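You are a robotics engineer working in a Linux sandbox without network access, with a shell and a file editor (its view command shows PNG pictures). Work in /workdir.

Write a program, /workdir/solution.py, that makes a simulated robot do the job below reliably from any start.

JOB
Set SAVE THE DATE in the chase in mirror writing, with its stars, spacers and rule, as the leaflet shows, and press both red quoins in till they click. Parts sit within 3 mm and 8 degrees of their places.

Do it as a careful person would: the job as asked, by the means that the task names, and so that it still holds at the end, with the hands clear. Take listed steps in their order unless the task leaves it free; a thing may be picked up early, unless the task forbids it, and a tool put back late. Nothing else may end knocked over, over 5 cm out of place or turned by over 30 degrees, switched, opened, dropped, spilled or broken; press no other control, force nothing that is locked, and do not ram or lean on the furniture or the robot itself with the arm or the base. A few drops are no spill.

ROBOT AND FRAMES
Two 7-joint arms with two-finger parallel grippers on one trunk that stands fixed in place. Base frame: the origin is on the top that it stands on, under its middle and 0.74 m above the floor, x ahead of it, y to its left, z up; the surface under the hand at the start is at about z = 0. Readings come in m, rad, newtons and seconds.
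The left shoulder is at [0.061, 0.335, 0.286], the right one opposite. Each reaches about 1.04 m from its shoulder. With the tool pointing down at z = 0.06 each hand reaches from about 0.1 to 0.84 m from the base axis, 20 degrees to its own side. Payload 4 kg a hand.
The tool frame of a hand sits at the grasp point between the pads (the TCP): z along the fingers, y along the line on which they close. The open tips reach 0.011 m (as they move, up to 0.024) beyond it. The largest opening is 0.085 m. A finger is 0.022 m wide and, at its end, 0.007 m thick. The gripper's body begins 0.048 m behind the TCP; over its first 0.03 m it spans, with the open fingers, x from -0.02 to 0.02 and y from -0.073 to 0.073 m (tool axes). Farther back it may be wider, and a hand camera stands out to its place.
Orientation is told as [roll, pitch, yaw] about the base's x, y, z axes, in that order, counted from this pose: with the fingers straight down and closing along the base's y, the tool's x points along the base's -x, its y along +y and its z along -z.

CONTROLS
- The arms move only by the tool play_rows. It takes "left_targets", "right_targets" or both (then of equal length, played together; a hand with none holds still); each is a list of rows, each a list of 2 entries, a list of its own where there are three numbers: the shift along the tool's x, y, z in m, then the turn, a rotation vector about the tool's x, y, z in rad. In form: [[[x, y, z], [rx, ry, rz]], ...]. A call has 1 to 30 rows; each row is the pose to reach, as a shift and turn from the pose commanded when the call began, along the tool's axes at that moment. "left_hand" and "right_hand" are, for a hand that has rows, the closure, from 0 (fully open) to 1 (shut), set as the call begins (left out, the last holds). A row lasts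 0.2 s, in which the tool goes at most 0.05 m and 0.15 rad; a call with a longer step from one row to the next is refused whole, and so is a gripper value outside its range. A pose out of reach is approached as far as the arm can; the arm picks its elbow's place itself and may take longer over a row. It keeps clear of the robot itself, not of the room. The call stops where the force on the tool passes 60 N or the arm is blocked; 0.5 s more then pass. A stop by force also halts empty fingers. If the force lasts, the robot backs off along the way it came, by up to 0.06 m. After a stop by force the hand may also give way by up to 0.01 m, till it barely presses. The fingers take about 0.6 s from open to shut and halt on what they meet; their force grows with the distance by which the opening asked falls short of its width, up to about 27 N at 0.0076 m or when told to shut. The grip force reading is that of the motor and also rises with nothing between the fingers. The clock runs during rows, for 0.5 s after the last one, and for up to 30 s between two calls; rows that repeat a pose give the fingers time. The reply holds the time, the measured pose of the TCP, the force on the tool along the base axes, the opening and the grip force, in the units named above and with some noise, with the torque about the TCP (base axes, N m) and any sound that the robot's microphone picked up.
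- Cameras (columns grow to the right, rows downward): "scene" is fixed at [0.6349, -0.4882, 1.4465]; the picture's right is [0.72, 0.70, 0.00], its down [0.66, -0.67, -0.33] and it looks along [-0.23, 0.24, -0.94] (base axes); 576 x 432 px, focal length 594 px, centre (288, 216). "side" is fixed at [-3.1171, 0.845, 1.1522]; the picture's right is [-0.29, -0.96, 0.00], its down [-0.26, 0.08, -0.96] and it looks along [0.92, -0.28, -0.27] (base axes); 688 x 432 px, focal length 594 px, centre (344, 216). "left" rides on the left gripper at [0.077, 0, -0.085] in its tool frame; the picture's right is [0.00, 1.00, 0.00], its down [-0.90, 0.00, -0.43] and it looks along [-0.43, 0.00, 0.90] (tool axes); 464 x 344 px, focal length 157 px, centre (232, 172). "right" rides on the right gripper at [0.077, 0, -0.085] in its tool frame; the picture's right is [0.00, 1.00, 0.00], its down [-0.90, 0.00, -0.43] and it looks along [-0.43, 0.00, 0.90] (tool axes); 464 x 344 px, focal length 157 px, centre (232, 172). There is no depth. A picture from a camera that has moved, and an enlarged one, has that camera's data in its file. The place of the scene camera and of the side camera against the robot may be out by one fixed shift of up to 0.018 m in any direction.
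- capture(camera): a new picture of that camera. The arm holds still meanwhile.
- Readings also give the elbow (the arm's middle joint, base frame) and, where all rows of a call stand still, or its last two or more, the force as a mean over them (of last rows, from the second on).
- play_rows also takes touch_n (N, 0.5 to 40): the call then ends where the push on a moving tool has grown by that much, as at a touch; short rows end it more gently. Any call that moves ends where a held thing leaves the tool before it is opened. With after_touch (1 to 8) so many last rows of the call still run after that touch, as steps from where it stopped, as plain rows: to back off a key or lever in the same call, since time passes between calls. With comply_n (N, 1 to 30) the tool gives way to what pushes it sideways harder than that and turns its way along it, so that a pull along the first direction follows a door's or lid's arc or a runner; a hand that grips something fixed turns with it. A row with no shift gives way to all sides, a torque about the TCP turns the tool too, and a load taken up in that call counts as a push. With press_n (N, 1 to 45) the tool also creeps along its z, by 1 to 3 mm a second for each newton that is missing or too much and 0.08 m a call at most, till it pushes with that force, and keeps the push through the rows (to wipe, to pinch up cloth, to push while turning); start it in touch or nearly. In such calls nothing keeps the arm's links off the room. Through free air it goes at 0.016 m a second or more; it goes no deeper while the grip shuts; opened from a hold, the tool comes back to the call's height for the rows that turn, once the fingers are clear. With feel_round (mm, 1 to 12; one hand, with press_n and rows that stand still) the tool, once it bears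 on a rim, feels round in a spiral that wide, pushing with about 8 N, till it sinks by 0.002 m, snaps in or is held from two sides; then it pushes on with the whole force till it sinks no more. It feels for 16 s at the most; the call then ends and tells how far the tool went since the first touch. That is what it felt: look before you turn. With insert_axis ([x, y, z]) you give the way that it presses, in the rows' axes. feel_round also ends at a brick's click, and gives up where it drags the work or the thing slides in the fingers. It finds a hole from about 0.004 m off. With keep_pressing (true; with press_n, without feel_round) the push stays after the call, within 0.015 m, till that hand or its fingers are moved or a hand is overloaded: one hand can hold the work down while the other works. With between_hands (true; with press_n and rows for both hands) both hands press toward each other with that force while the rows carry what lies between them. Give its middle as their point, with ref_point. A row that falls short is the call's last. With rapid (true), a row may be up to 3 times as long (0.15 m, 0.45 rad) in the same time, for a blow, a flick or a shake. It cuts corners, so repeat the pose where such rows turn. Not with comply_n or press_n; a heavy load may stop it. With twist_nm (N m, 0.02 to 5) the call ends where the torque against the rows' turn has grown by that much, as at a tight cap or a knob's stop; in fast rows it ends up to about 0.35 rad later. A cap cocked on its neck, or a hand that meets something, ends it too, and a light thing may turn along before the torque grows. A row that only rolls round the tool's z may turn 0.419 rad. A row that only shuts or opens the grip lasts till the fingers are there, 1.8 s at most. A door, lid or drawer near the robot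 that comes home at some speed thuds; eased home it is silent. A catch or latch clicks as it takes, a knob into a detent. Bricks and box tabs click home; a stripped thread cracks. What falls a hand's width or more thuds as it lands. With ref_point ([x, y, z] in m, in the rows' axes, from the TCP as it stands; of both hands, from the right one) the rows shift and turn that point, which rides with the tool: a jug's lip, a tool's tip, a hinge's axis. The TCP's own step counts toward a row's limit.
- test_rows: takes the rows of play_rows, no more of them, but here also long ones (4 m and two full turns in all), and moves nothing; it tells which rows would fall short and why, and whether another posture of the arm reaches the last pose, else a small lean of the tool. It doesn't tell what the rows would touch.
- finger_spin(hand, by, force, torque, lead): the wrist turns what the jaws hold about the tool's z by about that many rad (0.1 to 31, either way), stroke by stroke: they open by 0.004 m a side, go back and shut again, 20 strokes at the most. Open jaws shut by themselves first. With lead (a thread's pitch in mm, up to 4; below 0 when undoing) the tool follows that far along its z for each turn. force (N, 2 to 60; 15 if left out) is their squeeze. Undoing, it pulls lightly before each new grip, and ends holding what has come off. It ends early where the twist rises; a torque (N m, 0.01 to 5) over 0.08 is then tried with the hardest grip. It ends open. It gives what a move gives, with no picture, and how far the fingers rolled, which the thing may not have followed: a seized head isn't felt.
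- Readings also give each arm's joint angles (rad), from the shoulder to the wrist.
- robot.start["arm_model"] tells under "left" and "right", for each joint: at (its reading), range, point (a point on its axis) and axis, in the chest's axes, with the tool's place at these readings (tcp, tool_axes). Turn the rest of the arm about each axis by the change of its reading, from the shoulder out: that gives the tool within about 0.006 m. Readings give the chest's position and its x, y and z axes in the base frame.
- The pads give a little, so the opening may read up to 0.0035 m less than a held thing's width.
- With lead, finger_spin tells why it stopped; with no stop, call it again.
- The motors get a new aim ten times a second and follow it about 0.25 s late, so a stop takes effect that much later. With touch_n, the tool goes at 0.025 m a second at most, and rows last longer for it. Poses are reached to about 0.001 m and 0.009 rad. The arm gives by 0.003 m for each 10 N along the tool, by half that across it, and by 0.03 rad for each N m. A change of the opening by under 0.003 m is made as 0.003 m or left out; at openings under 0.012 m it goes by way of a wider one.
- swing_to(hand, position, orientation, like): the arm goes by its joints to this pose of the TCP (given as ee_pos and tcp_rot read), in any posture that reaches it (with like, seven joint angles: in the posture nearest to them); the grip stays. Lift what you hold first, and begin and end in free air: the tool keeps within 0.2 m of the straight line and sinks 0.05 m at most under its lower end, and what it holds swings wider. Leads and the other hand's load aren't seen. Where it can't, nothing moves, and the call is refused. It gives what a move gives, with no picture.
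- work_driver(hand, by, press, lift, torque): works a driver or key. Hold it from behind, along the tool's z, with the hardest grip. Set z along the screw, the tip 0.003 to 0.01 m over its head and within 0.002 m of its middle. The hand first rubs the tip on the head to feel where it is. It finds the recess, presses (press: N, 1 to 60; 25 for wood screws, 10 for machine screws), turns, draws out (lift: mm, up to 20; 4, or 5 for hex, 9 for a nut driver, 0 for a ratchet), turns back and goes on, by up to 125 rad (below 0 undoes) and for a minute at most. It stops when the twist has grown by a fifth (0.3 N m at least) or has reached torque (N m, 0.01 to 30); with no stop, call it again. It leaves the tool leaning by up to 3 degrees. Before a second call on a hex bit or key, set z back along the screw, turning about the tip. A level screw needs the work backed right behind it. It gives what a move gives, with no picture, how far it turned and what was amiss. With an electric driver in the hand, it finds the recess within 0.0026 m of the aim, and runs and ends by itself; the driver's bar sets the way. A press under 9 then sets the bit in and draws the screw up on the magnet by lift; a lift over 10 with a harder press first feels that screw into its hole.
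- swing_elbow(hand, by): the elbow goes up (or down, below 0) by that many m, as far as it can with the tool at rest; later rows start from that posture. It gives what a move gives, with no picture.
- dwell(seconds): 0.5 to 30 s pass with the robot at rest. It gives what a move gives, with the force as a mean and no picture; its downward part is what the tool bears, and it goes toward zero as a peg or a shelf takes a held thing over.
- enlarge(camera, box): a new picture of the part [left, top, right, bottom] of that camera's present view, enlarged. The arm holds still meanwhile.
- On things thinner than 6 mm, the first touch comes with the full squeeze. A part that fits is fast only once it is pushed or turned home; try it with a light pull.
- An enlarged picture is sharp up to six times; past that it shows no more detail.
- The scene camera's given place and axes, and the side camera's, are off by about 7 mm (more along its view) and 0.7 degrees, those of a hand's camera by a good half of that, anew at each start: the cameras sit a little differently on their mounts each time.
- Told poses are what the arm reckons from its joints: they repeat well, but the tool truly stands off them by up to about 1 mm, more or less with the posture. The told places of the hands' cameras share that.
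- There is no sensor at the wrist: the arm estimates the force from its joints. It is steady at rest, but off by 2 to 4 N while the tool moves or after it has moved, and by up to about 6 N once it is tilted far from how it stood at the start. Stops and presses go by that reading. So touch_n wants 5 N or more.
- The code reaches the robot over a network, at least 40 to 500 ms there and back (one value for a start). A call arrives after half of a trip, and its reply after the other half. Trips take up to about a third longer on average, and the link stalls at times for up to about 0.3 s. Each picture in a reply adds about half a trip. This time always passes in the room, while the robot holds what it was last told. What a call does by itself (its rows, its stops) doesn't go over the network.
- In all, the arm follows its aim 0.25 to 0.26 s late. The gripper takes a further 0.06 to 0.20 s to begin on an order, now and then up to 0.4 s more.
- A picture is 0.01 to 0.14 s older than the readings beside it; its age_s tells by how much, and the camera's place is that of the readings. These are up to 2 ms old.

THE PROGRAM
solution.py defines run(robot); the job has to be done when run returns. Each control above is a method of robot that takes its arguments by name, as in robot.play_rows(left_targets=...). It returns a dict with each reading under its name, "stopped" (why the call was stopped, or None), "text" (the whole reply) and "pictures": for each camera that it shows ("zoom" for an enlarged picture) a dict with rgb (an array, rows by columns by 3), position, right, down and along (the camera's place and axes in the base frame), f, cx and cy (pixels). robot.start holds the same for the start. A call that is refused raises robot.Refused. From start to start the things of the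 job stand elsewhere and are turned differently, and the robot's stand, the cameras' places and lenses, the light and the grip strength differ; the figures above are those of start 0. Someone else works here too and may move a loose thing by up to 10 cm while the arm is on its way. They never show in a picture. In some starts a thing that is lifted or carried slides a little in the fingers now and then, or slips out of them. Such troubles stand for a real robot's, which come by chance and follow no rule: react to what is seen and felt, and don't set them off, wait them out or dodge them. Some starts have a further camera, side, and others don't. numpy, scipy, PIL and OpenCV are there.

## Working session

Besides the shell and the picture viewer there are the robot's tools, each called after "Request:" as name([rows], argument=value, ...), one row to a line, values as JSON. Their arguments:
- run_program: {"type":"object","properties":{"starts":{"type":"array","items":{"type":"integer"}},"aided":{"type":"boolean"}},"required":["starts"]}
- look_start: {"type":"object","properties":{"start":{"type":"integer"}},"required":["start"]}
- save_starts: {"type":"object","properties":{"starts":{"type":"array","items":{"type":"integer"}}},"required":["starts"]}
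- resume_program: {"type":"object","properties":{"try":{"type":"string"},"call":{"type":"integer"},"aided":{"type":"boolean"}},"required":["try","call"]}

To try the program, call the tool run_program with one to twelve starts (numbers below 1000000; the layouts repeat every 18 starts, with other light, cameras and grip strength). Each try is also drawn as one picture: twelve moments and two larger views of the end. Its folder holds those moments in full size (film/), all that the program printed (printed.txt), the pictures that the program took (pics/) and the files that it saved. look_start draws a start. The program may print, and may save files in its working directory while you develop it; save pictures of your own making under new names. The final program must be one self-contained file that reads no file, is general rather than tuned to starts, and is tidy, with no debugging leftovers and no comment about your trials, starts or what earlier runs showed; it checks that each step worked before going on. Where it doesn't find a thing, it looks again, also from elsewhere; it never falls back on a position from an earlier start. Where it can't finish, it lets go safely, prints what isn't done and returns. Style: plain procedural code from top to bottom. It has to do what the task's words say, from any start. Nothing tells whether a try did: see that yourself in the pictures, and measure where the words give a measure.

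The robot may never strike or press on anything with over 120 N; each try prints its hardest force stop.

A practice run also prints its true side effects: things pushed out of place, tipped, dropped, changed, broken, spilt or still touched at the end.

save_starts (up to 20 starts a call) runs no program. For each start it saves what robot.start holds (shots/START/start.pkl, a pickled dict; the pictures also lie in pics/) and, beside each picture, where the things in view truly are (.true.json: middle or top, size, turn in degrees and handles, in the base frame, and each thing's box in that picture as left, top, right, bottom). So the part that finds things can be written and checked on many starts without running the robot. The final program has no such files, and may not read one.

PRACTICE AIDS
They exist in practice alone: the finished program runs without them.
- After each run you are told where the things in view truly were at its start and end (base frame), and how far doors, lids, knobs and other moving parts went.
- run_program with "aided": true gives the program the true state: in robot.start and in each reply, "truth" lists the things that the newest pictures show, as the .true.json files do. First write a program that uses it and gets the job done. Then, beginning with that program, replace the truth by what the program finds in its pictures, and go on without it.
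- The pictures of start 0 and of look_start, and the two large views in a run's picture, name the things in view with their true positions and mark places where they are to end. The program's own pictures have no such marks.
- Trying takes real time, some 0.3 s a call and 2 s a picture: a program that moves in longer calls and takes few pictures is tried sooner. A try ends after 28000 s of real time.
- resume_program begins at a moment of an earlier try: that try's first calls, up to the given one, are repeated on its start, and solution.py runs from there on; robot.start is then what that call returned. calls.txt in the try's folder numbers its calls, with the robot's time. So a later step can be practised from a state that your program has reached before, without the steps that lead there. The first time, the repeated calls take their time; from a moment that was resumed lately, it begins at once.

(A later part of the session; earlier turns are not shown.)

```bash
cd /workdir && ls -la . src dev && wc -l src/*.py && cat src/a_head.py
```

```text
.:
total 132
drwxr-xr-x 10 agent agent  4096 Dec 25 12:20 .
drwxr-xr-x 22 root  root   4096 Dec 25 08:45 ..
drwxr-xr-x  3 agent agent  4096 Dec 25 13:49 dev
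drwxr-xr-x  2 agent agent  4096 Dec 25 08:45 pics
drwxr-xr-x 52 agent agent  4096 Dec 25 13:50 runs
drwxr-xr-x 38 agent agent  4096 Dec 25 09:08 shots
-rw-r--r--  1 agent agent 92946 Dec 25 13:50 solution.py
drwxr-xr-x  2 agent agent  4096 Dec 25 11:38 src
drwxr-xr-x  2 agent agent  4096 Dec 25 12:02 src_v1
drwxr-xr-x  3 agent agent  4096 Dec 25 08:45 start0
drwxr-xr-x  2 agent agent  4096 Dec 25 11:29 v

dev:
total 17756
drwxr-xr-x  3 agent agent     4096 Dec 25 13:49 .
drwxr-xr-x 10 agent agent     4096 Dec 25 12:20 ..
-rw-r--r--  1 agent agent     2973 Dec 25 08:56 ba1.py
-rw-r--r--  1 agent agent     2777 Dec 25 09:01 ba2.py
-rw-r--r--  1 agent agent     2111 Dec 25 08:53 base.py
-rw-r--r--  1 agent agent      473 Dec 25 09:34 build.py
drwxr-xr-x  2 agent agent    12288 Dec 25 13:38 cases
-rw-r--r--  1 agent agent      954 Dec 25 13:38 cases.py
-rw-r--r--  1 agent agent     1887 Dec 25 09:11 col.py
-rw-r--r--  1 agent agent      646 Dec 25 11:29 dr.py
-rw-r--r--  1 agent agent      598 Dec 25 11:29 dr2.py
-rw-r--r--  1 agent agent      700 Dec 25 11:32 dr3.py
-rw-r--r--  1 agent agent      768 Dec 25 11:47 dr4.py
-rw-r--r--  1 agent agent     2705 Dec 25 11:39 dr5.py
-rw-r--r--  1 agent agent      477 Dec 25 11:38 dr6.py
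-rw-r--r--  1 agent agent     1818 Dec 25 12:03 dr7.py
-rw-r--r--  1 agent agent      462 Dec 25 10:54 ed.py
-rw-r--r--  1 agent agent      573 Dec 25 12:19 ends.py
-rw-r--r--  1 agent agent     3644 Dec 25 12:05 found.pkl
-rw-r--r--  1 agent agent     1122 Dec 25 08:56 geo.py
-rw-r--r--  1 agent agent     2688 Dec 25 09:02 glyph.py
-rw-r--r--  1 agent agent 17876823 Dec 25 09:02 glyphs.pkl
-rw-r--r--  1 agent agent     2637 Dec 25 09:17 glyphs.txt
-rw-r--r--  1 agent agent     1056 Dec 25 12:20 log.py
-rw-r--r--  1 agent agent     1955 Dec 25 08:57 m1.py
-rw-r--r--  1 agent agent     2328 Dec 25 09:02 m2.py
-rw-r--r--  1 agent agent     1443 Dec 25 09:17 m3.py
-rw-r--r--  1 agent agent      753 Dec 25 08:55 ml.py
-rw-r--r--  1 agent agent      298 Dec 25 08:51 mont.py
-rw-r--r--  1 agent agent     1638 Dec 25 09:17 outl.py
-rw-r--r--  1 agent agent      935 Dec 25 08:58 plans.py
-rw-r--r--  1 agent agent      780 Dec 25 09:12 reach.py
-rw-r--r--  1 agent agent     1745 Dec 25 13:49 replay.py
-rw-r--r--  1 agent agent     1294 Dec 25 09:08 room.py
-rw-r--r--  1 agent agent      725 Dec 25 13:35 short.py
-rw-r--r--  1 agent agent    90903 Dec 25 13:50 sol.py
-rw-r--r--  1 agent agent      757 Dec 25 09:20 t1.py
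-rw-r--r--  1 agent agent      760 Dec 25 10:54 t10.py
-rw-r--r--  1 agent agent      829 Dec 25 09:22 t2.py
-rw-r--r--  1 agent agent     1088 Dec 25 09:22 t3.py
-rw-r--r--  1 agent agent     1322 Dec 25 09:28 t4.py
-rw-r--r--  1 agent agent     1959 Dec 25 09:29 t5.py
-rw-r--r--  1 agent agent      563 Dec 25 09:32 t6.py
-rw-r--r--  1 agent agent      863 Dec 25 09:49 t7.py
-rw-r--r--  1 agent agent     1387 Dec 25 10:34 t8.py
-rw-r--r--  1 agent agent      870 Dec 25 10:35 t9.py
-rw-r--r--  1 agent agent     1203 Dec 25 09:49 vw.py
-rw-r--r--  1 agent agent      192 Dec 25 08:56 x1.npy
-rw-r--r--  1 agent agent      192 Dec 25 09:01 x2.npy
-rw-r--r--  1 agent agent     1908 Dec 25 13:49 x_drop.py
-rw-r--r--  1 agent agent      945 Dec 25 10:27 x_q1.py

src:
total 112
drwxr-xr-x  2 agent agent  4096 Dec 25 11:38 .
drwxr-xr-x 10 agent agent  4096 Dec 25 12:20 ..
-rw-r--r--  1 agent agent  4652 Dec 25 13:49 a_head.py
-rw-r--r--  1 agent agent 18551 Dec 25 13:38 b_see.py
-rw-r--r--  1 agent agent  9674 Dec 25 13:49 b_tell.py
-rw-r--r--  1 agent agent  3849 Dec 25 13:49 c_reach.py
-rw-r--r--  1 agent agent 21747 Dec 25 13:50 d_move.py
-rw-r--r--  1 agent agent 12817 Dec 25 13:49 e_plan.py
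-rw-r--r--  1 agent agent 16988 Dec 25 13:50 f_job.py
  144 src/a_head.py
  375 src/b_see.py
  161 src/b_tell.py
   82 src/c_reach.py
  438 src/d_move.py
  243 src/e_plan.py
  358 src/f_job.py
 1801 total
"""Sets SAVE THE DATE in the chase, lays the rule and presses both quoins in.

Lengths are in metres and poses are 4 x 4 matrices. The frame of a part lies in the middle of
the top of its body, with x along the row, y toward the head of the letter and z up. The frame
of the chase lies in the middle of its top, with the red marks toward -x.
"""
import math
import re
from contextlib import suppress
from functools import lru_cache
from itertools import product
from types import SimpleNamespace

import cv2
import numpy as np
from scipy import ndimage
from scipy.optimize import least_squares
from scipy.spatial.transform import Rotation

# The forme as the leaflet shows it: each row from its closed end to its red mark.
ROWS = ((0.042, ("S", "A", "V", "E", "spacer", "T", "H", "E")),
        (-0.042, ("spacer", "star", "D", "A", "T", "E", "star", "spacer")))

WIDTH = {"S": 0.0158, "A": 0.0227, "V": 0.0232, "E": 0.0197, "T": 0.0208, "H": 0.0238,
         "D": 0.0213, "R": 0.0230, "N": 0.0223, "O": 0.0221, "star": 0.0226,
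         "spacer": 0.0160, "quoin": 0.0160, "rule": 0.1200}
DEPTH = dict.fromkeys(WIDTH, 0.0254) | {"rule": 0.0080}
BODY = 0.0205
RELIEF = 0.0025
RULE_STRIPES = 0.117
QUOIN_TAPER, QUOIN_SOLE = 0.0065, 0.009
PLAIN = ("spacer", "quoin", "rule")
SYMMETRIC = ("H", "O", "star") + PLAIN

# Outlines of the raised faces as seen from above, in tenths of a millimetre.
GLYPHS = {
@@GLYPHS@@    "rule": "-585,8 585,8 585,28 -585,28 / -585,-28 585,-28 585,-8 -585,-8",
}

CHASE_SIZE = (0.210, 0.144)
CHASE_TOP = 0.018
CHASE_BEVEL = 0.0013
CHANNEL_FLOOR = 0.008
CHANNEL_END = 0.0898
RED_MARK = (-0.0973, 0.0113, 0.0239)
CHANNELS = ((0.042, 0.1796, 0.027), (-0.042, 0.1796, 0.027), (0.0, 0.122, 0.010))
TRAY_FLOOR = 0.005
TRAY_RIM, RIM_WIDTH = 0.011, 0.009
TABLE_COLOUR = np.array([0.74, 0.86, 1.0])

# The robot.
SIDE = {"left": 1, "right": -1}
SHOULDER = {hand: np.array([0.06, 0.33 * side, 0.286]) for hand, side in SIDE.items()}
COLUMNS = ((0.06, 0.33, 0.07), (0.06, -0.33, 0.07), (-0.03, 0.0, 0.04))  # The arms' bases and the mast: x, y, radius.
UPPER_ARM, FOREARM, WRIST_TO_TCP = 0.421, 0.3145, 0.3095
NEAREST_WRIST, FARTHEST_WRIST = 0.243, 0.712
CAMERA = np.array([0.077, 0.0, -0.085])
TIP = 0.0243
PAD = 0.011
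FULL_OPENING = 0.085
DOWN = np.diag([-1.0, 1.0, -1.0, 1.0])
BITE = 0.008
FINGER_SLACK = 0.005
CARRY_HEIGHT = 0.045
HALF_TURN = np.diag([-1.0, -1.0, 1.0, 1.0])


class Mishap(Exception):
    """A step did not work out and has to be tried afresh."""


class Stuck(Exception):
    """The job cannot go on."""


# ---------------------------------------------------------------------------------- geometry

def pose(position=(0, 0, 0), yaw=0.0, pitch=0.0, roll=0.0):
    (cy, cp, cr), (sy, sp, sr) = ([f(a) for a in (yaw, pitch, roll)] for f in (math.cos, math.sin))
    return np.array([[cy * cp, cy * sp * sr - sy * cr, cy * sp * cr + sy * sr, position[0]],
                     [sy * cp, sy * sp * sr + cy * cr, sy * sp * cr - cy * sr, position[1]],
                     [-sp, cp * sr, cp * cr, position[2]],
                     [0, 0, 0, 1]])


def tool_pose(position, yaw=0.0, pitch=0.0, roll=0.0):
    return pose(position, yaw, pitch, roll) @ DOWN


def angles(tool):
    """The yaw, pitch and roll of a tool pose."""
    matrix = tool @ DOWN
    x, y, z = matrix[2, :3]
    return heading(matrix), math.atan2(-x, math.hypot(y, z)), math.atan2(y, z)


def straightened(tool):
    """The tool pose with no more than a slight lean."""
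    yaw, pitch, _ = angles(tool)
    return tool_pose(tool[:3, 3], yaw, np.clip(pitch, -0.35, 0.35))


def joined(rotation, position=(0, 0, 0)):
    return np.r_[np.c_[rotation, position], [[0, 0, 0, 1]]]


def twisted(matrix, change):
    """The pose after a shift and a rotation vector, both along its own axes."""
    return matrix @ joined(cv2.Rodrigues(np.array(change[3:6], float))[0], change[:3])


def raised(matrix, height):
    return pose((0, 0, height)) @ matrix


def apply(matrix, points):
    return np.asarray(points) @ matrix[:3, :3].T + matrix[:3, 3]


def heading(matrix):
    return np.arctan2(matrix[1, 0], matrix[0, 0])


def wrap(angle):
    return (angle + np.pi) % (2 * np.pi) - np.pi


def apart(a, b):
    """The distance of two poses over the table."""
    return np.linalg.norm(a[:2, 3] - b[:2, 3])


def size_of(kind):
    return np.array([WIDTH[kind], DEPTH[kind], BODY + RELIEF * (kind in GLYPHS)])


def rectangle(width, depth, x=0.0, y=0.0):
    return np.array([[-1, -1], [1, -1], [1, 1], [-1, 1]]) * [width / 2, depth / 2] + [x, y]


def disc(radius):
    return cv2.getStructuringElement(cv2.MORPH_ELLIPSE, (2 * radius + 1, 2 * radius + 1))
```

```bash
cd /workdir && cat src/d_move.py
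```

```text
# ------------------------------------------------------------------------------------ moving

def note(world, reply):
    """Keeps the readings of a reply."""
    world.readings = reply
    for line in reply["text"].splitlines():
        if not re.match("left_|right_|clock|chest|head pan|(left|right) joints allow|a touch in row", line) and "as much as was asked" not in line:  #D
            print(("! " if line.startswith("heard") else "  ") + f"{reply['clock']} {line[:200]}")  #D
        for sound in re.findall("snap|click|pop", line) if line.startswith("heard") else []:
            world.clicked = sound != "pop"
    for hand in SIDE:
        roll, pitch, yaw = reply[f"{hand}_tcp_rot"]
        world.tools[hand] = tool_pose(reply[f"{hand}_ee_pos"], yaw, pitch, roll)
    return reply


def tool_of(world):
    return world.tools[world.hand]


def reading(world, name):
    return world.readings[f"{world.hand}_{name}"]


def play(world, poses, opening=None, **options):
    """Leads the working hand through the poses. Gives the reason if it was stopped."""
    if opening is not None:
        options[f"{world.hand}_hand"] = max(1 - opening / FULL_OPENING, 0)
    options[f"{world.hand}_targets"] = [row(tool_of(world), goal) for goal in poses]
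    stopped = note(world, world.robot.play_rows(**options))["stopped"]
    if held := world.held:
        world.trail = [(tool_of(world) @ held.pose)[:3, 3]] + world.trail[:1]
        if reading(world, "grip_width") < held.width / 2:
            world.held = None
            raise Mishap(f"the {held.kind} has slipped out of the fingers")
    return stopped


def move(world, goal, step=0.04, opening=None):
    """Goes straight to a pose through free air. Where the arm gets no farther, it goes back."""
    while True:
        start = tool_of(world)
        poses = glide(world.hand, start, goal, step)
        batch = poses[:20]
        if stopped := play(world, batch + batch[-1:], opening):
            raise Mishap(stopped)
        shift, turn = np.linalg.norm(row(tool_of(world), batch[-1]), axis=1)
        if shift > 0.006 or turn > 0.05:
            print(f"  short {np.round(batch[-1][:3, 3], 3)} at {np.round(tool_of(world)[:3, 3], 3)} {shift:.3f} {turn:.3f} q {reading(world, 'joint angles')} F {reading(world, 'wrist_force')}")  #D
            world.blocked = True
            play(world, glide(world.hand, tool_of(world), start, step)[:30])
            raise Mishap("the arm falls short")
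        if len(poses) == len(batch):
            return


def feel(world, goal, force, step=0.004):
    """Goes slowly toward a pose close by. Tells whether a touch ended the move."""
    poses = glide(world.hand, tool_of(world), goal, max(step, math.dist(tool_of(world)[:3, 3], goal[:3, 3]) / 25))
    return play(world, poses, touch_n=force) is not None


def set_fingers(world, opening):
    play(world, [tool_of(world)] * 2, opening)
    return reading(world, "grip_width")


def rise(world, height):
    """Lifts the hand straight up to a height, and takes most of the lean out of it."""
    high = raised(tool_of(world), max(height - tool_of(world)[2, 3], 0))
    for goal, step in ((high, 0.015), (straightened(high), 0.04)):
        move(world, within_reach(world.hand, goal), step)


def intrusion(world, tool):
    """How far the hand, its camera or the wrist come too close to what stands round the open ground."""
    points = apply(tool, [(0, 0, 0), (0, -0.07, -0.06), (0, 0.07, -0.06), CAMERA, (0, 0, -0.15), (0, 0, -0.3)])
    return max(*[0.05, 0.0, 0.0, 0.025, 0.055, 0.055] - look_up(world.room, points), 0)


def burden(world, hand, tool):
    """How awkward a pose is for an arm, what stands about and the parked arm included."""
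    idle = world.parking["left" if hand == "right" else "right"]
    gap = math.dist(apply(tool, (0, 0, -WRIST_TO_TCP))[:2], idle[:2])
    return strain(hand, tool) + 40 * intrusion(world, tool) + 10 * max(0.3 - gap, 0) + 200 * max(0.16 - gap, 0)


def route(world, goal):
    """The poses to head for: the goal, after a detour if the straight way intrudes anywhere."""
    hand, start = world.hand, tool_of(world)

    def cost(goals):
        poses = [tool for a, b in zip([start] + goals, goals) for tool in glide(hand, a, b, 0.04)]
        return max(max(intrusion(world, tool), 0.03 * (leeway(tool) < 0)) for tool in poses) + 0.0002 * len(poses)

    if cost([goal]) < max(intrusion(world, start), intrusion(world, goal)) + 0.015:
        return [goal]
    z = max(start[2, 3], goal[2, 3])
    spots = MAP_POINTS[::15, ::15][world.room[::15, ::15] > 0.08]
    detours = [facing(hand, (x, y, z), twist(hand, end)) for x, y, _ in spots for end in (start, goal)]
    return min([[goal]] + [[via, goal] for via in detours if strain(hand, via) < np.inf], key=cost)


def swing(world, goal):
    """Goes by the joints to a pose high above the table, ending with the elbow up."""
    yaw, pitch, roll = angles(goal)
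    try:
        reply = world.robot.swing_to(hand=world.hand, position=goal[:3, 3].tolist(),
                                     orientation=[roll, pitch, yaw], like=posture(world.hand, goal))
    except world.robot.Refused as refusal:
        print(f"! swing refused {refusal}")  #D
        move(world, goal)
    else:
        if note(world, reply)["stopped"]:
            raise Mishap(reply["stopped"])


def above(world, hand, tool):
    """A high pose near another one, from which the arm can swing clear of everything."""
    turn = np.clip(twist(hand, tool), -2.4, 2.4)
    for x, y in np.linspace(tool[:2, 3], (0.36, 0.08 * SIDE[hand]), 13):
        high = facing(hand, (x, y, 0.32), turn)
        if 0.32 < math.dist((x, y), SHOULDER[hand][:2]) < 0.52 and SIDE[hand] * y > -0.06 and look_up(world.room, (x, y)) > 0.14:
            break
    return high


def roll_to(world, turn):
    """Turns the hand about its own axis to a given twist."""
    start = tool_of(world)
    while abs(change := twist(world.hand, tool_of(world)) - turn) > 0.3:
        rolls = np.linspace(0, np.clip(change, -2.8, 2.8), 9)[1:]
        if play(world, [tool_of(world) @ pose(yaw=roll) for roll in rolls]) or np.allclose(tool_of(world), start, atol=0.1):
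            return
        start = tool_of(world)


def park(world):
    hand = world.hand
    if hand is not None:
        if tool_of(world)[2, 3] < 0.3:
            move(world, above(world, hand, tool_of(world)))
        swing(world, facing(hand, world.parking[hand], np.clip(twist(hand, tool_of(world)), -2.4, 2.4)))
        world.hand = None


def unblock(world):
    """Frees an arm that has got no farther: goes up as far as it can and swings to an easy pose."""
    start = tool_of(world)
    play(world, [raised(start, z) for z in np.linspace(0, max(0.25 - start[2, 3], 0), 9)[1:]])
    if tool_of(world)[2, 3] > 0.14:
        swing(world, facing(world.hand, (0.38, 0.12 * SIDE[world.hand], 0.32), twist(world.hand, start) / 2))
    world.blocked = False


def bring_in(world, hand, goal):
    """Swings a hand from its parking place to a high pose, once the other one is parked."""
    park(world)
    world.hand = hand
    roll_to(world, twist(hand, goal))
    swing(world, goal)


def travel(world, hand, goal, step=0.04, opening=None):
    """Brings a hand to a pose above the work, with the other one out of the way."""
    if world.hand != hand:
        bring_in(world, hand, above(world, hand, goal))
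    for waypoint in route(world, goal):
        move(world, waypoint, step, opening)
    sag = SHOULDER[hand][2] + UPPER_ARM * math.cos(posture(hand, goal)[1]) - reading(world, "elbow")[2]
    print(f"   travel {hand} {np.round(goal[:3, 3], 3)} sag {sag:.3f} q {reading(world, 'joint angles')}")  #D
    if sag > 0.03:
        note(world, world.robot.swing_elbow(hand=hand, by=float(sag)))


# ----------------------------------------------------------------------------------- looking

def look(world, points=None):
    """A view by the working hand's camera, enlarged to the given points."""
    hand, camera = world.hand, world.cameras[world.hand]
    if points is None:
        picture = note(world, world.robot.capture(camera=hand))["pictures"][hand]
    else:
        camera.pose = tool_of(world) @ camera.on_tool @ camera.mount
        pixels = np.clip(project(camera, points), 0, camera.size)
        low, high = pixels.min(axis=0), pixels.max(axis=0)
        size = camera.size * max(*(high - low) / camera.size, 1 / 6)
        corner = np.clip((low + high - size) / 2, 0, camera.size - size)
        box = np.round([*corner, *(corner + size)]).astype(int).tolist()
        picture = note(world, world.robot.enlarge(camera=hand, box=box))["pictures"]["zoom"]
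    return make_view(picture, camera.mount, camera.gains)


def corners(place, width, depth):
    return apply(place, np.c_[rectangle(width, depth), np.zeros(4)])


def credible(world, parts):
    """The parts, less those seen where a closer look has already shown nothing."""
    return [part for part in parts
            if all(part.kind != kind or apart(part.pose, place) > 0.006 for kind, place in world.mirages)]


def remember(world, parts):
    """Takes newly seen parts into the list of loose ones, in place of what was thought to be there."""
    for part in credible(world, parts):
        former = [old for old in world.loose if apart(old.pose, part.pose) < 0.013]
        if part.kind in SYMMETRIC:
            # A part that looks the same both ways up is taken to stand as it did, or as the letters by it.
            like = ([old for old in former if old.kind == part.kind]
                    or [other for other in parts + world.loose
                        if other.kind not in SYMMETRIC and apart(other.pose, part.pose) < 0.15])
            if sum(other.pose[:2, 0] @ part.pose[:2, 0] for other in like) < 0:
                part.pose = part.pose @ HALF_TURN
        world.loose = [old for old in world.loose if all(old is not gone for gone in former)] + [part]


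def note_rule(world, place):
    if place is not None:
        world.loose = [part for part in world.loose if part.kind != "rule"]
        remember(world, [SimpleNamespace(kind="rule", pose=place)])


def forget(world, place):
    world.loose = [part for part in world.loose if apart(part.pose, place) > 0.005]


def calibrate(world, hand, tray):
    """Works out how a hand's camera sits on it, from views of a tray at several turns and heights."""
    camera = world.cameras[hand]
    views, spots, sights = [], [], []
    sense = np.copysign(1, twist(hand, world.tools[hand]))
    for turn, aside, z in ((1.5, 0, 0.19), (0.7, 0.05, 0.10), (0, -0.07, 0.17), (0, 0.07, 0.17),
                           (-0.7, -0.05, 0.10), (-1.5, 0, 0.19)):
        tool = facing(hand, (*tray[:2], z), sense * turn) @ pose((-0.04, aside, 0))
        with suppress(Mishap):
            travel(world, hand, within_reach(hand, tool, margin=0.03), opening=FULL_OPENING)
        views.append(look(world, corners(pose(tray), 1.2 * z, 1.2 * z)))
        for block in find_blocks(views[-1], tray, 0.16, world.chase, free=(0, 1, 2, 5)):
            middle = block.pose[:3, 3]
            known = [k for k, spot in enumerate(spots) if math.dist(spot, middle) < 0.028]
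            sights.append((views[-1], known[0] if known else len(spots), project(views[-1], middle)))
            spots += [] if known else [middle]
    if len(sights) - len(spots) < 8:
        return False

    def misses(unknowns):
        mount = twisted(np.eye(4), unknowns[:6])
        for view in views:
            view.pose = view.told @ mount
        points = np.c_[unknowns[6:].reshape(-1, 2), np.array(spots)[:, 2]]
        errors = [(project(view, points[k]) - pixel) * view.pose[2, 3] / view.f for view, k, pixel in sights]
        return np.r_[np.ravel(errors), 0.03 * unknowns[:6]]

    result = least_squares(misses, np.r_[np.zeros(6), np.array(spots)[:, :2].ravel()],
                           loss="cauchy", f_scale=0.0005, x_scale=0.001)
    print(f"calibrated {hand} {np.round(result.x[:6] * 1000, 2)} median {np.median(np.abs(result.fun)) * 1000:.3f} sights {len(sights)} spots {len(spots)}")  #D
    if np.median(np.abs(misses(result.x))) > 0.0005:
        return False
    camera.mount = twisted(np.eye(4), result.x[:6])
    for view in views:
        remember(world, find_blocks(view, tray, 0.16, world.chase))
    return True


def map_ground(world, table):
    """Maps how far each point lies inside the open ground, and inside bare table or a tray's floor."""
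    def inside(area):
        return MAP_PITCH * (ndimage.distance_transform_edt(area) - ndimage.distance_transform_edt(~area))

    chase = on_chase(world.chase, MAP_POINTS)
    trays = np.any([tray.area for tray in world.trays], axis=0)
    ground = cv2.morphologyEx((table | chase | trays).astype(np.uint8), cv2.MORPH_CLOSE, disc(7))
    labels, _ = ndimage.label(cv2.morphologyEx(ground, cv2.MORPH_OPEN, disc(3)))
    ground = labels == labels[chase].max()
    world.room = inside(ground)
    world.floors = {0.0: inside(table & ground & ~trays), TRAY_FLOOR: inside(trays) - RIM_WIDTH}
    for (hand, side), y in product(SIDE.items(), (0.30, 0.35, 0.40, 0.45)):
        if look_up(world.room, (0.35, side * y)) > 0.12:
            world.parking[hand] = (0.35, side * y, 0.48)


def scenery(world, margin):
    """A map of the heights of the trays, the chase and the known parts, all widened by a margin."""
    inside = cv2.resize(world.floors[TRAY_FLOOR], None, fx=4, fy=4)
    on_rim = np.abs(inside + RIM_WIDTH / 2) < RIM_WIDTH / 2 + margin
    heights = np.select([on_rim, inside > -margin], [TRAY_RIM, TRAY_FLOOR])
    boxes = [(world.chase, CHASE_SIZE, margin, CHASE_TOP)]
    boxes += [(world.chase @ pose((0, y, 0)), size, -margin, CHANNEL_FLOOR) for y, *size in CHANNELS]
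    for frame, parts in ((world.chase, world.done), (np.eye(4), world.loose)):
        boxes += [(frame @ part.pose, size_of(part.kind)[:2], margin, (frame @ part.pose)[2, 3] + RELIEF)
                  for part in parts]
    for frame, size, growth, height in boxes:
        if min(size) + 2 * growth > 0:
            cv2.fillConvexPoly(heights, cells(heights, corners(frame, *np.add(size, 2 * growth))), height)
    return heights


def raise_hands(world):
    """Lifts both hands clear, parks them elbow up and balances their cameras' colours."""
    for hand in sorted(SIDE, key=lambda hand: -SIDE[hand] * world.tools[hand][1, 3]):
        world.hand = hand
        start = tool_of(world)
        play(world, [raised(start, z) for z in np.linspace(0, max(0.38 - start[2, 3], 0), 9)[1:]], FULL_OPENING)
        note(world, world.robot.swing_elbow(hand=hand, by=0.3))
        swing(world, facing(hand, world.parking[hand], -1.3 * SIDE[hand]))
        world.cameras[hand].gains = colour_gains(look(world))
    world.hand = None


def lookouts():
    return [(hand, tool_pose((x, y, 0.44), np.pi)) for hand, x, y in
            (("left", 0.31, 0.03), ("right", 0.31, -0.06), ("left", 0.24, -0.04), ("right", 0.40, 0.02))]


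def take_stock(world, views):
    """Notes the chase, the trays, the rule and the open ground from views of the whole table."""
    table = np.zeros(MAP_POINTS.shape[:2], bool)
    world.trays, chases = [], []
    for hand, view in views:
        view.pose = view.told @ world.cameras[hand].mount
        table |= surfaces(map_view(view, 0))[0]
        world.trays += [new for new in find_trays(view)
                        if all(math.dist(new.middle, old.middle) > 0.1 for old in world.trays)]
        chases.append(find_chase(view))
    world.chase = next((chase for chase in chases if chase is not None), world.chase)
    if world.chase is not None and world.trays:
        map_ground(world, table)
        for _, view in views:
            note_rule(world, find_rule(view))


def survey(world):
    """Looks over the table from above, and calibrates both cameras on the blocks in the trays."""
    views = []
    for hand, tool in lookouts():
        bring_in(world, hand, tool)
        views.append((hand, look(world)))
        take_stock(world, views)
        if world.chase is not None and len(world.trays) > 1:
            break
    if world.chase is None or not world.trays:
        raise Stuck("the chase or the trays are nowhere to be seen")
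    for hand in sorted(SIDE, key=lambda hand: hand != world.hand):
        trays = sorted(world.trays, key=lambda tray: math.dist(tray.middle, SHOULDER[hand]))
        if not any(calibrate(world, hand, tray.middle) for tray in trays[:1] + trays):
            raise Stuck(f"the {hand} camera does not show the blocks clearly")
    take_stock(world, views)
    print("chase", np.round(world.chase[:3, 3], 4), np.degrees(heading(world.chase)), "trays", [np.round(t.middle, 3) for t in world.trays], world.parking)  #D
    print("loose", " ".join(f"{p.kind}({p.pose[0, 3]:.3f},{p.pose[1, 3]:.3f},{np.degrees(heading(p.pose)):.0f})" for p in world.loose))  #D


def vantage(world, hand, wanted):
    """The pose nearest to a wanted one from which a hand can safely look, and how poor it is."""
    options = []
    for share in (0, 0.15, 0.3):
        inward = pose([*share * (np.array([0.33, 0.1 * SIDE[hand]]) - wanted[:2, 3]), 0])
        tool = within_reach(hand, inward @ wanted, 0.02)
        options.append((burden(world, hand, tool) + 200 * intrusion(world, tool) + 30 * apart(tool, wanted), tool))
    return min(options, key=lambda option: option[0])


def look_from(world, plans, points):
    """Views of some points from the cheapest of several plans, each a hand and its wanted poses."""
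    def cost(plan):
        hand, tools = plan
        change = 0.5 * (hand != world.hand) + 0.15 * abs(twist(hand, tools[0]) - twist(hand, world.tools[hand]))
        return np.mean([min(vantage(world, hand, tool)[0], 20) for tool in tools]) + change

    hand, tools = min(plans, key=cost)
    views = []
    for poorness, tool in (vantage(world, hand, tool) for tool in tools):
        if poorness < 10:
            with suppress(Mishap):
                travel(world, hand, tool, opening=FULL_OPENING)
                views.append(look(world, points))
    return views


def look_down(world, point, height, size):
    """A view of a square of ground from straight above, in a list that is empty if it is out of reach."""
    plans = [(hand, [facing(hand, (*point[:2], height), turn) @ pose((-0.3 * height, 0, 0))])
             for hand, turn in product(SIDE, np.linspace(-2.4, 2.4, 13))]
    return look_from(world, plans, corners(pose((*point[:2], BODY)), size, size))


def look_round(world, point, height, size):
    """Views of a square of ground from four sides."""
    plans = [(hand, [facing(hand, (*point[:2], height), turn + sense * more) @ pose((-0.055, 0.85 * side * height, 0))
                     for more, side in ((-0.8, 1), (-0.8, -1), (0.8, -1), (0.8, 1))])
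             for hand, turn, sense in product(SIDE, np.linspace(-1.8, 1.8, 7), (-1, 1))]
    return look_from(world, plans, corners(pose((*point[:2], BODY)), size, size))


def inspect(world, kind, point):
    """Looks from all sides for a part near a point, other than the known ones. Gives it, with
    whether it stands upright on the table or in a tray, or None."""
    views, seen = look_down(world, point, 0.21, 0.24), []
    for view in views:
        seen = find_blocks(view, point, 0.15, world.chase)
        if kind == "rule" and (rough := find_rule(view, point[:2], (0.4, 0.4))) is not None:
            seen.append(SimpleNamespace(kind=kind, pose=fit_rule(view, rough)[0]))
    strangers = [part.pose for part in credible(world, seen) if part.kind == kind
                 and all(old.kind != kind or apart(old.pose, part.pose) > 0.008 for old in world.loose)]
    remember(world, [part for part in seen if all(part.pose is not other for other in strangers)])
    point = min([place[:3, 3] for place in strangers] or [point], key=lambda other: math.dist(other, point))
    for _ in range(2):
        views += look_round(world, point, *((0.19, 0.25) if kind == "rule" else (0.12, 0.15)))
        found, score = find_body(views, kind, point, 0.1, scenery(world, -0.0045), strangers) if len(views) > 2 else (None, 0)
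        print(f"! inspect {kind} at {np.round(point[:2], 3)} views {len(views)} score {score:.2f} " + ("" if found is None else f"pos {np.round(found[:3, 3], 3)} up {np.round(found[2, :3], 2)} strangers {[np.round(s[:3, 3], 3).tolist() for s in strangers]}"))  #D
        if score < 0.65 or math.dist(found[:2, 3], point[:2]) < 0.05:
            break
        point, views = found[:3, 3], []
    for place in strangers if score > 0.6 else []:
        if math.dist(place[:3, 3], found[:3, 3]) < 0.004 and found[2, 2] > 0.997:
            return SimpleNamespace(kind=kind, pose=place, standing=True)
    return SimpleNamespace(kind=kind, pose=found, standing=False) if score > 0.75 else None


def search(world, kind):
    """Looks for a stray part: where it was last, then, if one of its kind is still unaccounted
    for, in the trays and all over the open ground."""
    points = list(world.trail)
    if sum(part.kind == kind for part in world.loose + world.done) < sum(place.kind == kind for place in forme()):
        last = (points or [world.chase[:3, 3]])[0]
        others = list(MAP_POINTS[10::35, 10::35][world.room[10::35, 10::35] > 0.05])
        others.sort(key=lambda point: math.dist(point, last))
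        near = 4 * bool(points)
        points += others[:near] + [tray.middle for tray in world.trays] + others[near:]
    for k, point in enumerate(points):
        if all(math.dist(point[:2], former[:2]) > 0.04 for former in points[:k]):
            if part := inspect(world, kind, point):
                return part
            if world.blocked:
                unblock(world)
    return None
```

```bash
cd /workdir && cat src/c_reach.py src/e_plan.py
```

```text
# ------------------------------------------------------------------------------------- reach

def wrist_offset(hand, tool):
    return tool[:3, 3] - WRIST_TO_TCP * tool[:3, 2] - SHOULDER[hand]


def posture(hand, tool):
    """The joint angles that put a hand at a pose with the elbow up, or as near as they can."""
    x, y, z = wrist_offset(hand, tool)
    bend = (x * x + y * y + z * z - UPPER_ARM ** 2 - FOREARM ** 2) / (2 * UPPER_ARM * FOREARM)
    elbow = math.acos(min(max(bend, -1), 1))
    azimuth = math.atan2(y, x)
    shoulder = (math.atan2(math.hypot(x, y), z)
                - math.atan2(FOREARM * math.sin(elbow), UPPER_ARM + FOREARM * math.cos(elbow)))
    rest = pose(yaw=azimuth, pitch=shoulder + elbow)[:3, :3].T @ tool[:3, :3] * [-1, -1, 1]
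    side = SIDE[hand]
    return [-side * azimuth, shoulder, 0.0, elbow, side * math.atan2(rest[1, 2], rest[0, 2]),
            math.acos(min(max(rest[2, 2], -1), 1)), side * math.atan2(rest[2, 1], -rest[2, 0])]


def twist(hand, tool):
    """How far the camera is turned from pointing away from the arm's own base."""
    x, y, _ = tool[:3, 3] - SHOULDER[hand]
    return wrap(angles(tool)[0] + np.pi - math.atan2(y, x))


def facing(hand, position, turn, pitch=0.0, roll=0.0):
    """The tool pose at a position that has the given twist."""
    x, y, _ = np.array(position) - SHOULDER[hand]
    return tool_pose(position, math.atan2(y, x) + turn - np.pi, pitch, roll)


def leeway(tool):
    """How far the hand, its camera and the wrist are from the robot's own columns, or from getting behind them."""
    points = apply(tool, [(0, 0, 0), CAMERA, (0, 0, -WRIST_TO_TCP)]).tolist()
    return min(points[2][0] + 0.06, *(math.hypot(x - a, y - b) - girth - radius
                                      for (x, y, _), girth in zip(points, (0.06, 0.04, 0.065)) for a, b, radius in COLUMNS))


def strain(hand, tool):
    """How awkward a pose is for an arm: zero with room to spare, infinite where it cannot be held."""
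    span = np.linalg.norm(wrist_offset(hand, tool))
    if not NEAREST_WRIST < span < FARTHEST_WRIST:
        return np.inf
    joints = posture(hand, tool)
    roll = max(abs(joints[6]), abs(twist(hand, tool)))
    gap = leeway(tool)
    if roll > 2.8 or joints[5] > 1.95 or abs(joints[4]) > 2.2 or gap < 0:
        return np.inf
    return (2 * max(roll - 1.8, 0) ** 2 + 20 * max(span - 0.66, 0) + 30 * max(0.26 - span, 0)
            + 3 * max(1 - gap / 0.05, 0) ** 2)


def within_reach(hand, tool, margin=-0.004):
    """The pose, moved toward or away from the arm's base as far as its reach demands."""
    offset = wrist_offset(hand, tool)
    radius = np.linalg.norm(offset[:2])
    near, far = (math.sqrt(max(span ** 2 - offset[2] ** 2, 0.2 ** 2))
                 for span in (NEAREST_WRIST + margin, FARTHEST_WRIST - margin))
    return pose([*offset[:2] * (np.clip(radius, near, far) / radius - 1), 0]) @ tool


def glide(hand, start, goal, step):
    """Poses in steps from start to goal, turning the way that keeps the last joint in range."""
    ends = np.array([[*tool[:3, 3], twist(hand, tool), *angles(tool)[1:]] for tool in (start, goal)])
    count = 1
    while True:
        poses = [within_reach(hand, facing(hand, between[:3], *between[3:]))
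                 for between in np.linspace(*ends, count + 1)[1:-1]] + [goal]
        rows = np.array([row(a, b) for a, b in zip([start] + poses, poses)])
        excess = (np.linalg.norm(rows, axis=2) / [step, 0.135]).max()
        if excess <= 1 or count > 200:
            return poses
        count = max(count + 1, int(count * excess))


def row(start, goal):
    """The shift and the turn that lead from one pose to another, along the axes of the first."""
    change = np.linalg.inv(start) @ goal
    return [change[:3, 3].tolist(), Rotation.from_matrix(change[:3, :3]).as_rotvec().tolist()]


# ---------------------------------------------------------------------------------- planning

def forme():
    """The places in the chase, in the order in which the leaflet fills them."""
    z = CHANNEL_FLOOR + BODY - CHASE_TOP
    places, quoins = [], []
    for y, kinds in ROWS:
        x = CHANNEL_END
        for kind in kinds:
            places.append(SimpleNamespace(kind=kind, pose=pose((x - WIDTH[kind] / 2, y, z))))
            x -= WIDTH[kind]
        quoins.append(SimpleNamespace(kind="quoin", pose=pose(((x - CHANNEL_END) / 2, y, z))))
    return places + [SimpleNamespace(kind="rule", pose=pose((0, 0, z)))] + quoins


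def lifted(place):
    """The pose of a part at the height at which it is carried."""
    return raised(place, CARRY_HEIGHT + BODY - place[2, 3])


def grasp_pose(kind, turn, lean):
    """The tool's pose in the frame of a part, with the pads kept back from its leading face."""
    tool = tool_pose((0, 0, PAD * abs(math.sin(lean)) - BITE), turn, lean) @ pose((0, 0, -TIP))
    lead = PAD * math.cos(lean) + BITE * max(math.tan(lean * math.cos(turn)), 0)
    return pose((min(WIDTH[kind] / 2 - 0.001 - lead, 0), 0, 0)) @ tool


def effort(world, hand, place, grasp):
    """How awkward it is for a hand to hold a part at a pose, and above it."""
    return max(burden(world, hand, place @ grasp), strain(hand, lifted(place) @ grasp))


def finger_points(across):
    """Points on the ends of the fingers, when they are opened for a part."""
    return np.array([(x, side * (across / 2 + y), TIP) for x in np.linspace(-PAD, PAD, 5)
                     for side in (-1, 1) for y in np.linspace(0, FINGER_SLACK + 0.008, 4)])


def finger_room(world, grip):
    """The gap between the opened fingers and the chase or the nearest other part."""
    fingers = apply(grip.pose @ grip.grasp, finger_points(grip.across))
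    boxes = [(part.pose, size_of(part.kind)[:2]) for part in world.loose if 0.005 < apart(part.pose, grip.pose) < 0.1]
    return min((np.abs(apply(np.linalg.inv(place), fingers))[:, :2] - np.divide(size, 2)).max(axis=1).min()
               for place, size in boxes + [(world.chase, CHASE_SIZE)])


def setbacks(world, hand, tool):
    """The cost of a grip for being like those that have failed at the same spot."""
    return sum(2 + 2 * (hand == other and np.allclose(tool, old, atol=0.12)) for other, old in world.tried
               if apart(tool @ pose((0, 0, TIP)), old @ pose((0, 0, TIP))) < 0.012 and abs(tool[:3, 1] @ old[:3, 1]) > 0.9)


def grips_for(world, kind, place):
    """The ways in which either hand can hold an upright part at a pose, cheapest first."""
    options = []
    for hand, turn, lean in product(SIDE, (0, np.pi), np.linspace(-0.35, 0.35, 15)):
        grasp = grasp_pose(kind, turn, lean)
        cost = effort(world, hand, place, grasp) + 8 * abs(lean) + setbacks(world, hand, place @ grasp) / 2
        options.append(SimpleNamespace(kind=kind, hand=hand, grasp=grasp, across=DEPTH[kind],
                                       stance=pose((0, 0, BODY)), cost=cost, spot=None))
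    return sorted((grip for grip in options if grip.cost < np.inf), key=lambda grip: grip.cost)


def direct_grips(world, part, target):
    """The ways to carry an upright part straight to its place."""
    options = []
    for flip in [np.eye(4)] + [HALF_TURN] * (part.kind in PLAIN):
        for grip in grips_for(world, part.kind, target):
            grip.pose = part.pose @ flip
            room = finger_room(world, grip)
            grip.cost += (effort(world, grip.hand, grip.pose, grip.grasp) + 0.2 * (grip.hand != world.hand)
                          + 500 * max(0.003 - room, 0) + 10 * (room < 0.0007)
                          + setbacks(world, grip.hand, grip.pose @ grip.grasp))
            options.append(grip)
    return options


@lru_cache(None)
def hand_points(across):
    """Points on the fingers and round the gripper, its camera and the wrist."""
    turns = np.linspace(0, 2 * np.pi, 24, endpoint=False)
    sections = [(0, 0.016, across / 2 + 0.035, z) for z in np.arange(-0.04, 0, 0.012)]
    sections += [(0, 0.028, 0.08, z) for z in np.arange(-0.07, -0.04, 0.012)]
    sections += [(0, 0.045 - 0.05 * z, 0.065, z) for z in np.arange(-0.32, -0.075, 0.012)]
    sections += [(CAMERA[0], 0.025, 0.025, CAMERA[2] + z) for z in (-0.015, 0, 0.015)]
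    rings = [np.c_[x + a * np.cos(turns), b * np.sin(turns), np.full(24, z)] for x, a, b, z in sections]
    return np.concatenate(rings + [finger_points(across) - [0, 0, back] for back in (0, 0.008, 0.016)])


def scraping(maps, tool, across):
    """The cost of a pose for touching the scenery, as mapped true to size and widened."""
    points = apply(tool, hand_points(across))
    tight, wide = (look_up(heights, points) + 0.001 - points[:, 2] for heights in maps)
    return 12 * (tight.max() > 0) + 100 * tight.clip(0).sum() + 1.5 * (wide.max() > 0)


def stages(kind, tool, back):
    """The poses that lead to a leaning one: high above it, leaning there, and a way back from it."""
    behind = tool @ pose((0, 0, -back))
    high = raised(behind, max(0.065 + 0.85 * size_of(kind).max() - behind[2, 3], 0))
    return [straightened(high), high, behind]


def leaning_effort(world, hand, kind, tool):
    """How awkward it is for a hand to get to a pose that may lean far."""
    if strain(hand, tool) == np.inf:
        return np.inf
    return max(burden(world, hand, each) for each in stages(kind, tool, 0.03) + [tool])


def lean_cost(tool):
    _, pitch, _ = angles(tool)
    if tool[2, 2] > -0.3 or abs(tool[2, 1]) > 0.65 or pitch < -0.62:
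        return np.inf
    return abs(pitch) + 4 * abs(tool[2, 1]) + 10 * max(pitch - 1.1, -0.5 - pitch, 0)


def turns_to_go(kind, up):
    """How many more times a part has to be turned over in the hand when this axis of it points up."""
    _, y, z = np.round(up)
    if z == 1 or (z and kind == "spacer"):
        return 0
    return 2 if z or (y and kind == "rule") else 1


@lru_cache(None)
def holds(kind):
    """The ways to hold a part so as to stand it on any of its faces. Each has the tool's pose in
    the part's frame, and as its stance the part's pose over the spot where it is stood."""
    size = size_of(kind)
    pad = np.array(list(product(np.arange(-0.01, 0.011, 0.002), [0], TIP - np.arange(0.001, 0.025, 0.002))))
    options = []
    aims = [(lean, 0) for lean in np.arange(-0.6, 1.25, 0.1)] + [(0, -0.004), (0, 0.004)]
    for turn, (lean, aside), back in product(CUBE_TURNS, aims, (-0.001, 0.002, 0.005, 0.008)):
        length, across, height = np.abs(turn) @ size
        stance = joined(turn, (0, 0, height / 2)) @ pose((0, 0, BODY - size[2] / 2))
        tool = tool_pose((aside, 0, height / 2), 0, lean) @ pose((0, 0, -TIP - back))
        x, _, z = apply(tool, pad).T
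        cover = np.mean((np.abs(x) < length / 2) & (z < height))
        if across < 0.05 and z.min() > 0.002 and cover > 0.08:
            steps = turns_to_go(kind, turn[2])
            cost = 8 * steps + lean_cost(tool) + 20 * max(0.3 - cover, 0) + 50 * abs(aside)
            options.append(SimpleNamespace(kind=kind, grasp=np.linalg.inv(stance) @ tool, across=across,
                                           stance=stance, steps=steps, cost=cost))
    return options


def free_spots(world, kind, near):
    """Places on the table and in the trays with room for a part, at several headings, and not yet tried."""
    radius = max(WIDTH[kind] / 2 + 0.015, 0.036)
    points = [point + [0, 0, z] for z, room in world.floors.items() if not (z and kind == "rule")
              for point in MAP_POINTS[::5, ::5][room[::5, ::5] > radius]]
    points = [point for point in points if not on_chase(world.chase, point, radius)
              and all(math.dist(point[:2], part.pose[:2, 3]) > radius + WIDTH[part.kind] / 2 + 0.006
                      for part in world.loose)]
    used = world.spots + [place for _, place in world.mirages]
    points = [point for point in points if all(math.dist(point[:2], place[:2, 3]) > 0.04 for place in used)] or points
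    points.sort(key=lambda point: math.dist(point[:2], near[:2, 3]))
    turns = np.arange(12) * np.pi / 6 + world.random.uniform(0, 0.5)
    return [pose(point, yaw) for point in points[::max(len(points) // 100, 1)] for yaw in turns]


def best_spot(world, grip, near, onward=None):
    """The cost and the free spot of the easiest way to stand a held part down. Given a function
    that tells the cost of going on from there, it counts that in."""
    maps = [scenery(world, margin) for margin in (0.002, 0.008)]
    options = [(leaning_effort(world, grip.hand, grip.kind, spot @ grip.stance @ grip.grasp)
                + 3 * apart(spot, near) + 20 * max(0.12 - leeway(spot @ DOWN), 0) + world.random.uniform(0, 0.3), spot)
               for spot in free_spots(world, grip.kind, near)]
    best = np.inf, None
    for cost, spot in sorted(options, key=lambda option: option[0]):
        if cost < best[0]:
            cost += scraping(maps, spot @ grip.stance @ grip.grasp, grip.across)
        if cost < best[0] and onward:
            cost += onward(spot @ grip.stance)
        if cost < best[0]:
            best = cost, spot
    return best


def onward_cost(world, grip, target):
    """A function that tells how awkward the next grip will be, once the part stands at a pose."""
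    if grip.steps == 0:
        nexts = grips_for(world, grip.kind, target)[:6]
        return lambda place: min([20] + [each.cost + effort(world, each.hand, place, each.grasp) for each in nexts])
    nexts = [hold for hold in holds(grip.kind)
             if hold.steps < grip.steps and lean_cost(grip.stance @ hold.grasp) < np.inf][::3]
    return lambda place: min([6] + [leaning_effort(world, hand, grip.kind, place @ hold.grasp)
                                    for hand, hold in product(SIDE, nexts)])


def relay_grips(world, part, target):
    """The best few ways to carry a part to a free spot, so that it gets nearer to standing upright
    there and can be taken on to its place."""
    loose, world.loose = world.loose, [other for other in world.loose if other is not part]
    maps = [scenery(world, margin) for margin in (0, 0.003)]
    world.loose = loose
    options = []
    for hold in holds(part.kind):
        tool = part.pose @ hold.grasp
        if (cost := hold.cost + lean_cost(tool)) < np.inf:
            cost += scraping(maps, tool, hold.across)
            for hand in SIDE:
                more = leaning_effort(world, hand, part.kind, tool) + setbacks(world, hand, tool)
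                options.append(SimpleNamespace(**vars(hold) | {"cost": cost + more}, hand=hand, pose=part.pose))
    chosen = []
    for grip in sorted(options, key=lambda grip: grip.cost):
        if grip.cost < min((other.cost for other in chosen), default=np.inf) and len(chosen) < 6 and not any(
                other.hand == grip.hand and np.allclose(other.stance, grip.stance) for other in chosen):
            cost, grip.spot = best_spot(world, grip, part.pose, onward_cost(world, grip, target))
            grip.cost += cost
            chosen.append(grip)
    return chosen


def choose_grip(world, place, stray=None):
    """Which loose part is to fill a place and how to take it, or how to pick up a stray one."""
    target = world.chase @ place.pose
    parts = [stray] if stray else [part for part in world.loose if part.kind == place.kind]
    if not parts:
        raise Stuck(f"no {place.kind} is to be found")
    options = [] if stray else [grip for part in parts for grip in direct_grips(world, part, target)]
    if min((grip.cost for grip in options), default=np.inf) > 5:
        options += [grip for part in parts for grip in relay_grips(world, part, target)]
    options = [grip for grip in options if grip.cost < np.inf]
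    if not options:
        raise Stuck(f"there is no way to bring the {place.kind} to its place")
    return min(options, key=lambda grip: grip.cost + 2 * (grip.spot is not None))


def pressing_pose(world, home):
    """The hand and the pose in which its shut fingertips rest on a quoin, clear of the type."""
    options = []
    for hand, turn, lean in product(SIDE, np.arange(4) * np.pi / 2, np.linspace(-0.35, 0.35, 15)):
        tips = tool_pose((0, 0, 0), turn, lean)
        points = apply(tips, np.c_[rectangle(2 * PAD, 0.014), np.zeros(4)])
        lowest = points[points[:, 2] < points[:, 2].min() + 0.001].mean(axis=0)
        grasp = pose(-lowest - [max((points - lowest)[:, 0].max() - 0.0055, 0), 0, 0]) @ tips @ pose((0, 0, -TIP))
        change = 1 if hand != world.hand else 0.2 * abs(twist(hand, home @ grasp) - twist(hand, tool_of(world)))
        options.append((effort(world, hand, home, grasp) + 15 * abs(lean) + change, hand, home @ grasp))
    return min(options, key=lambda option: option[0])[1:]
```

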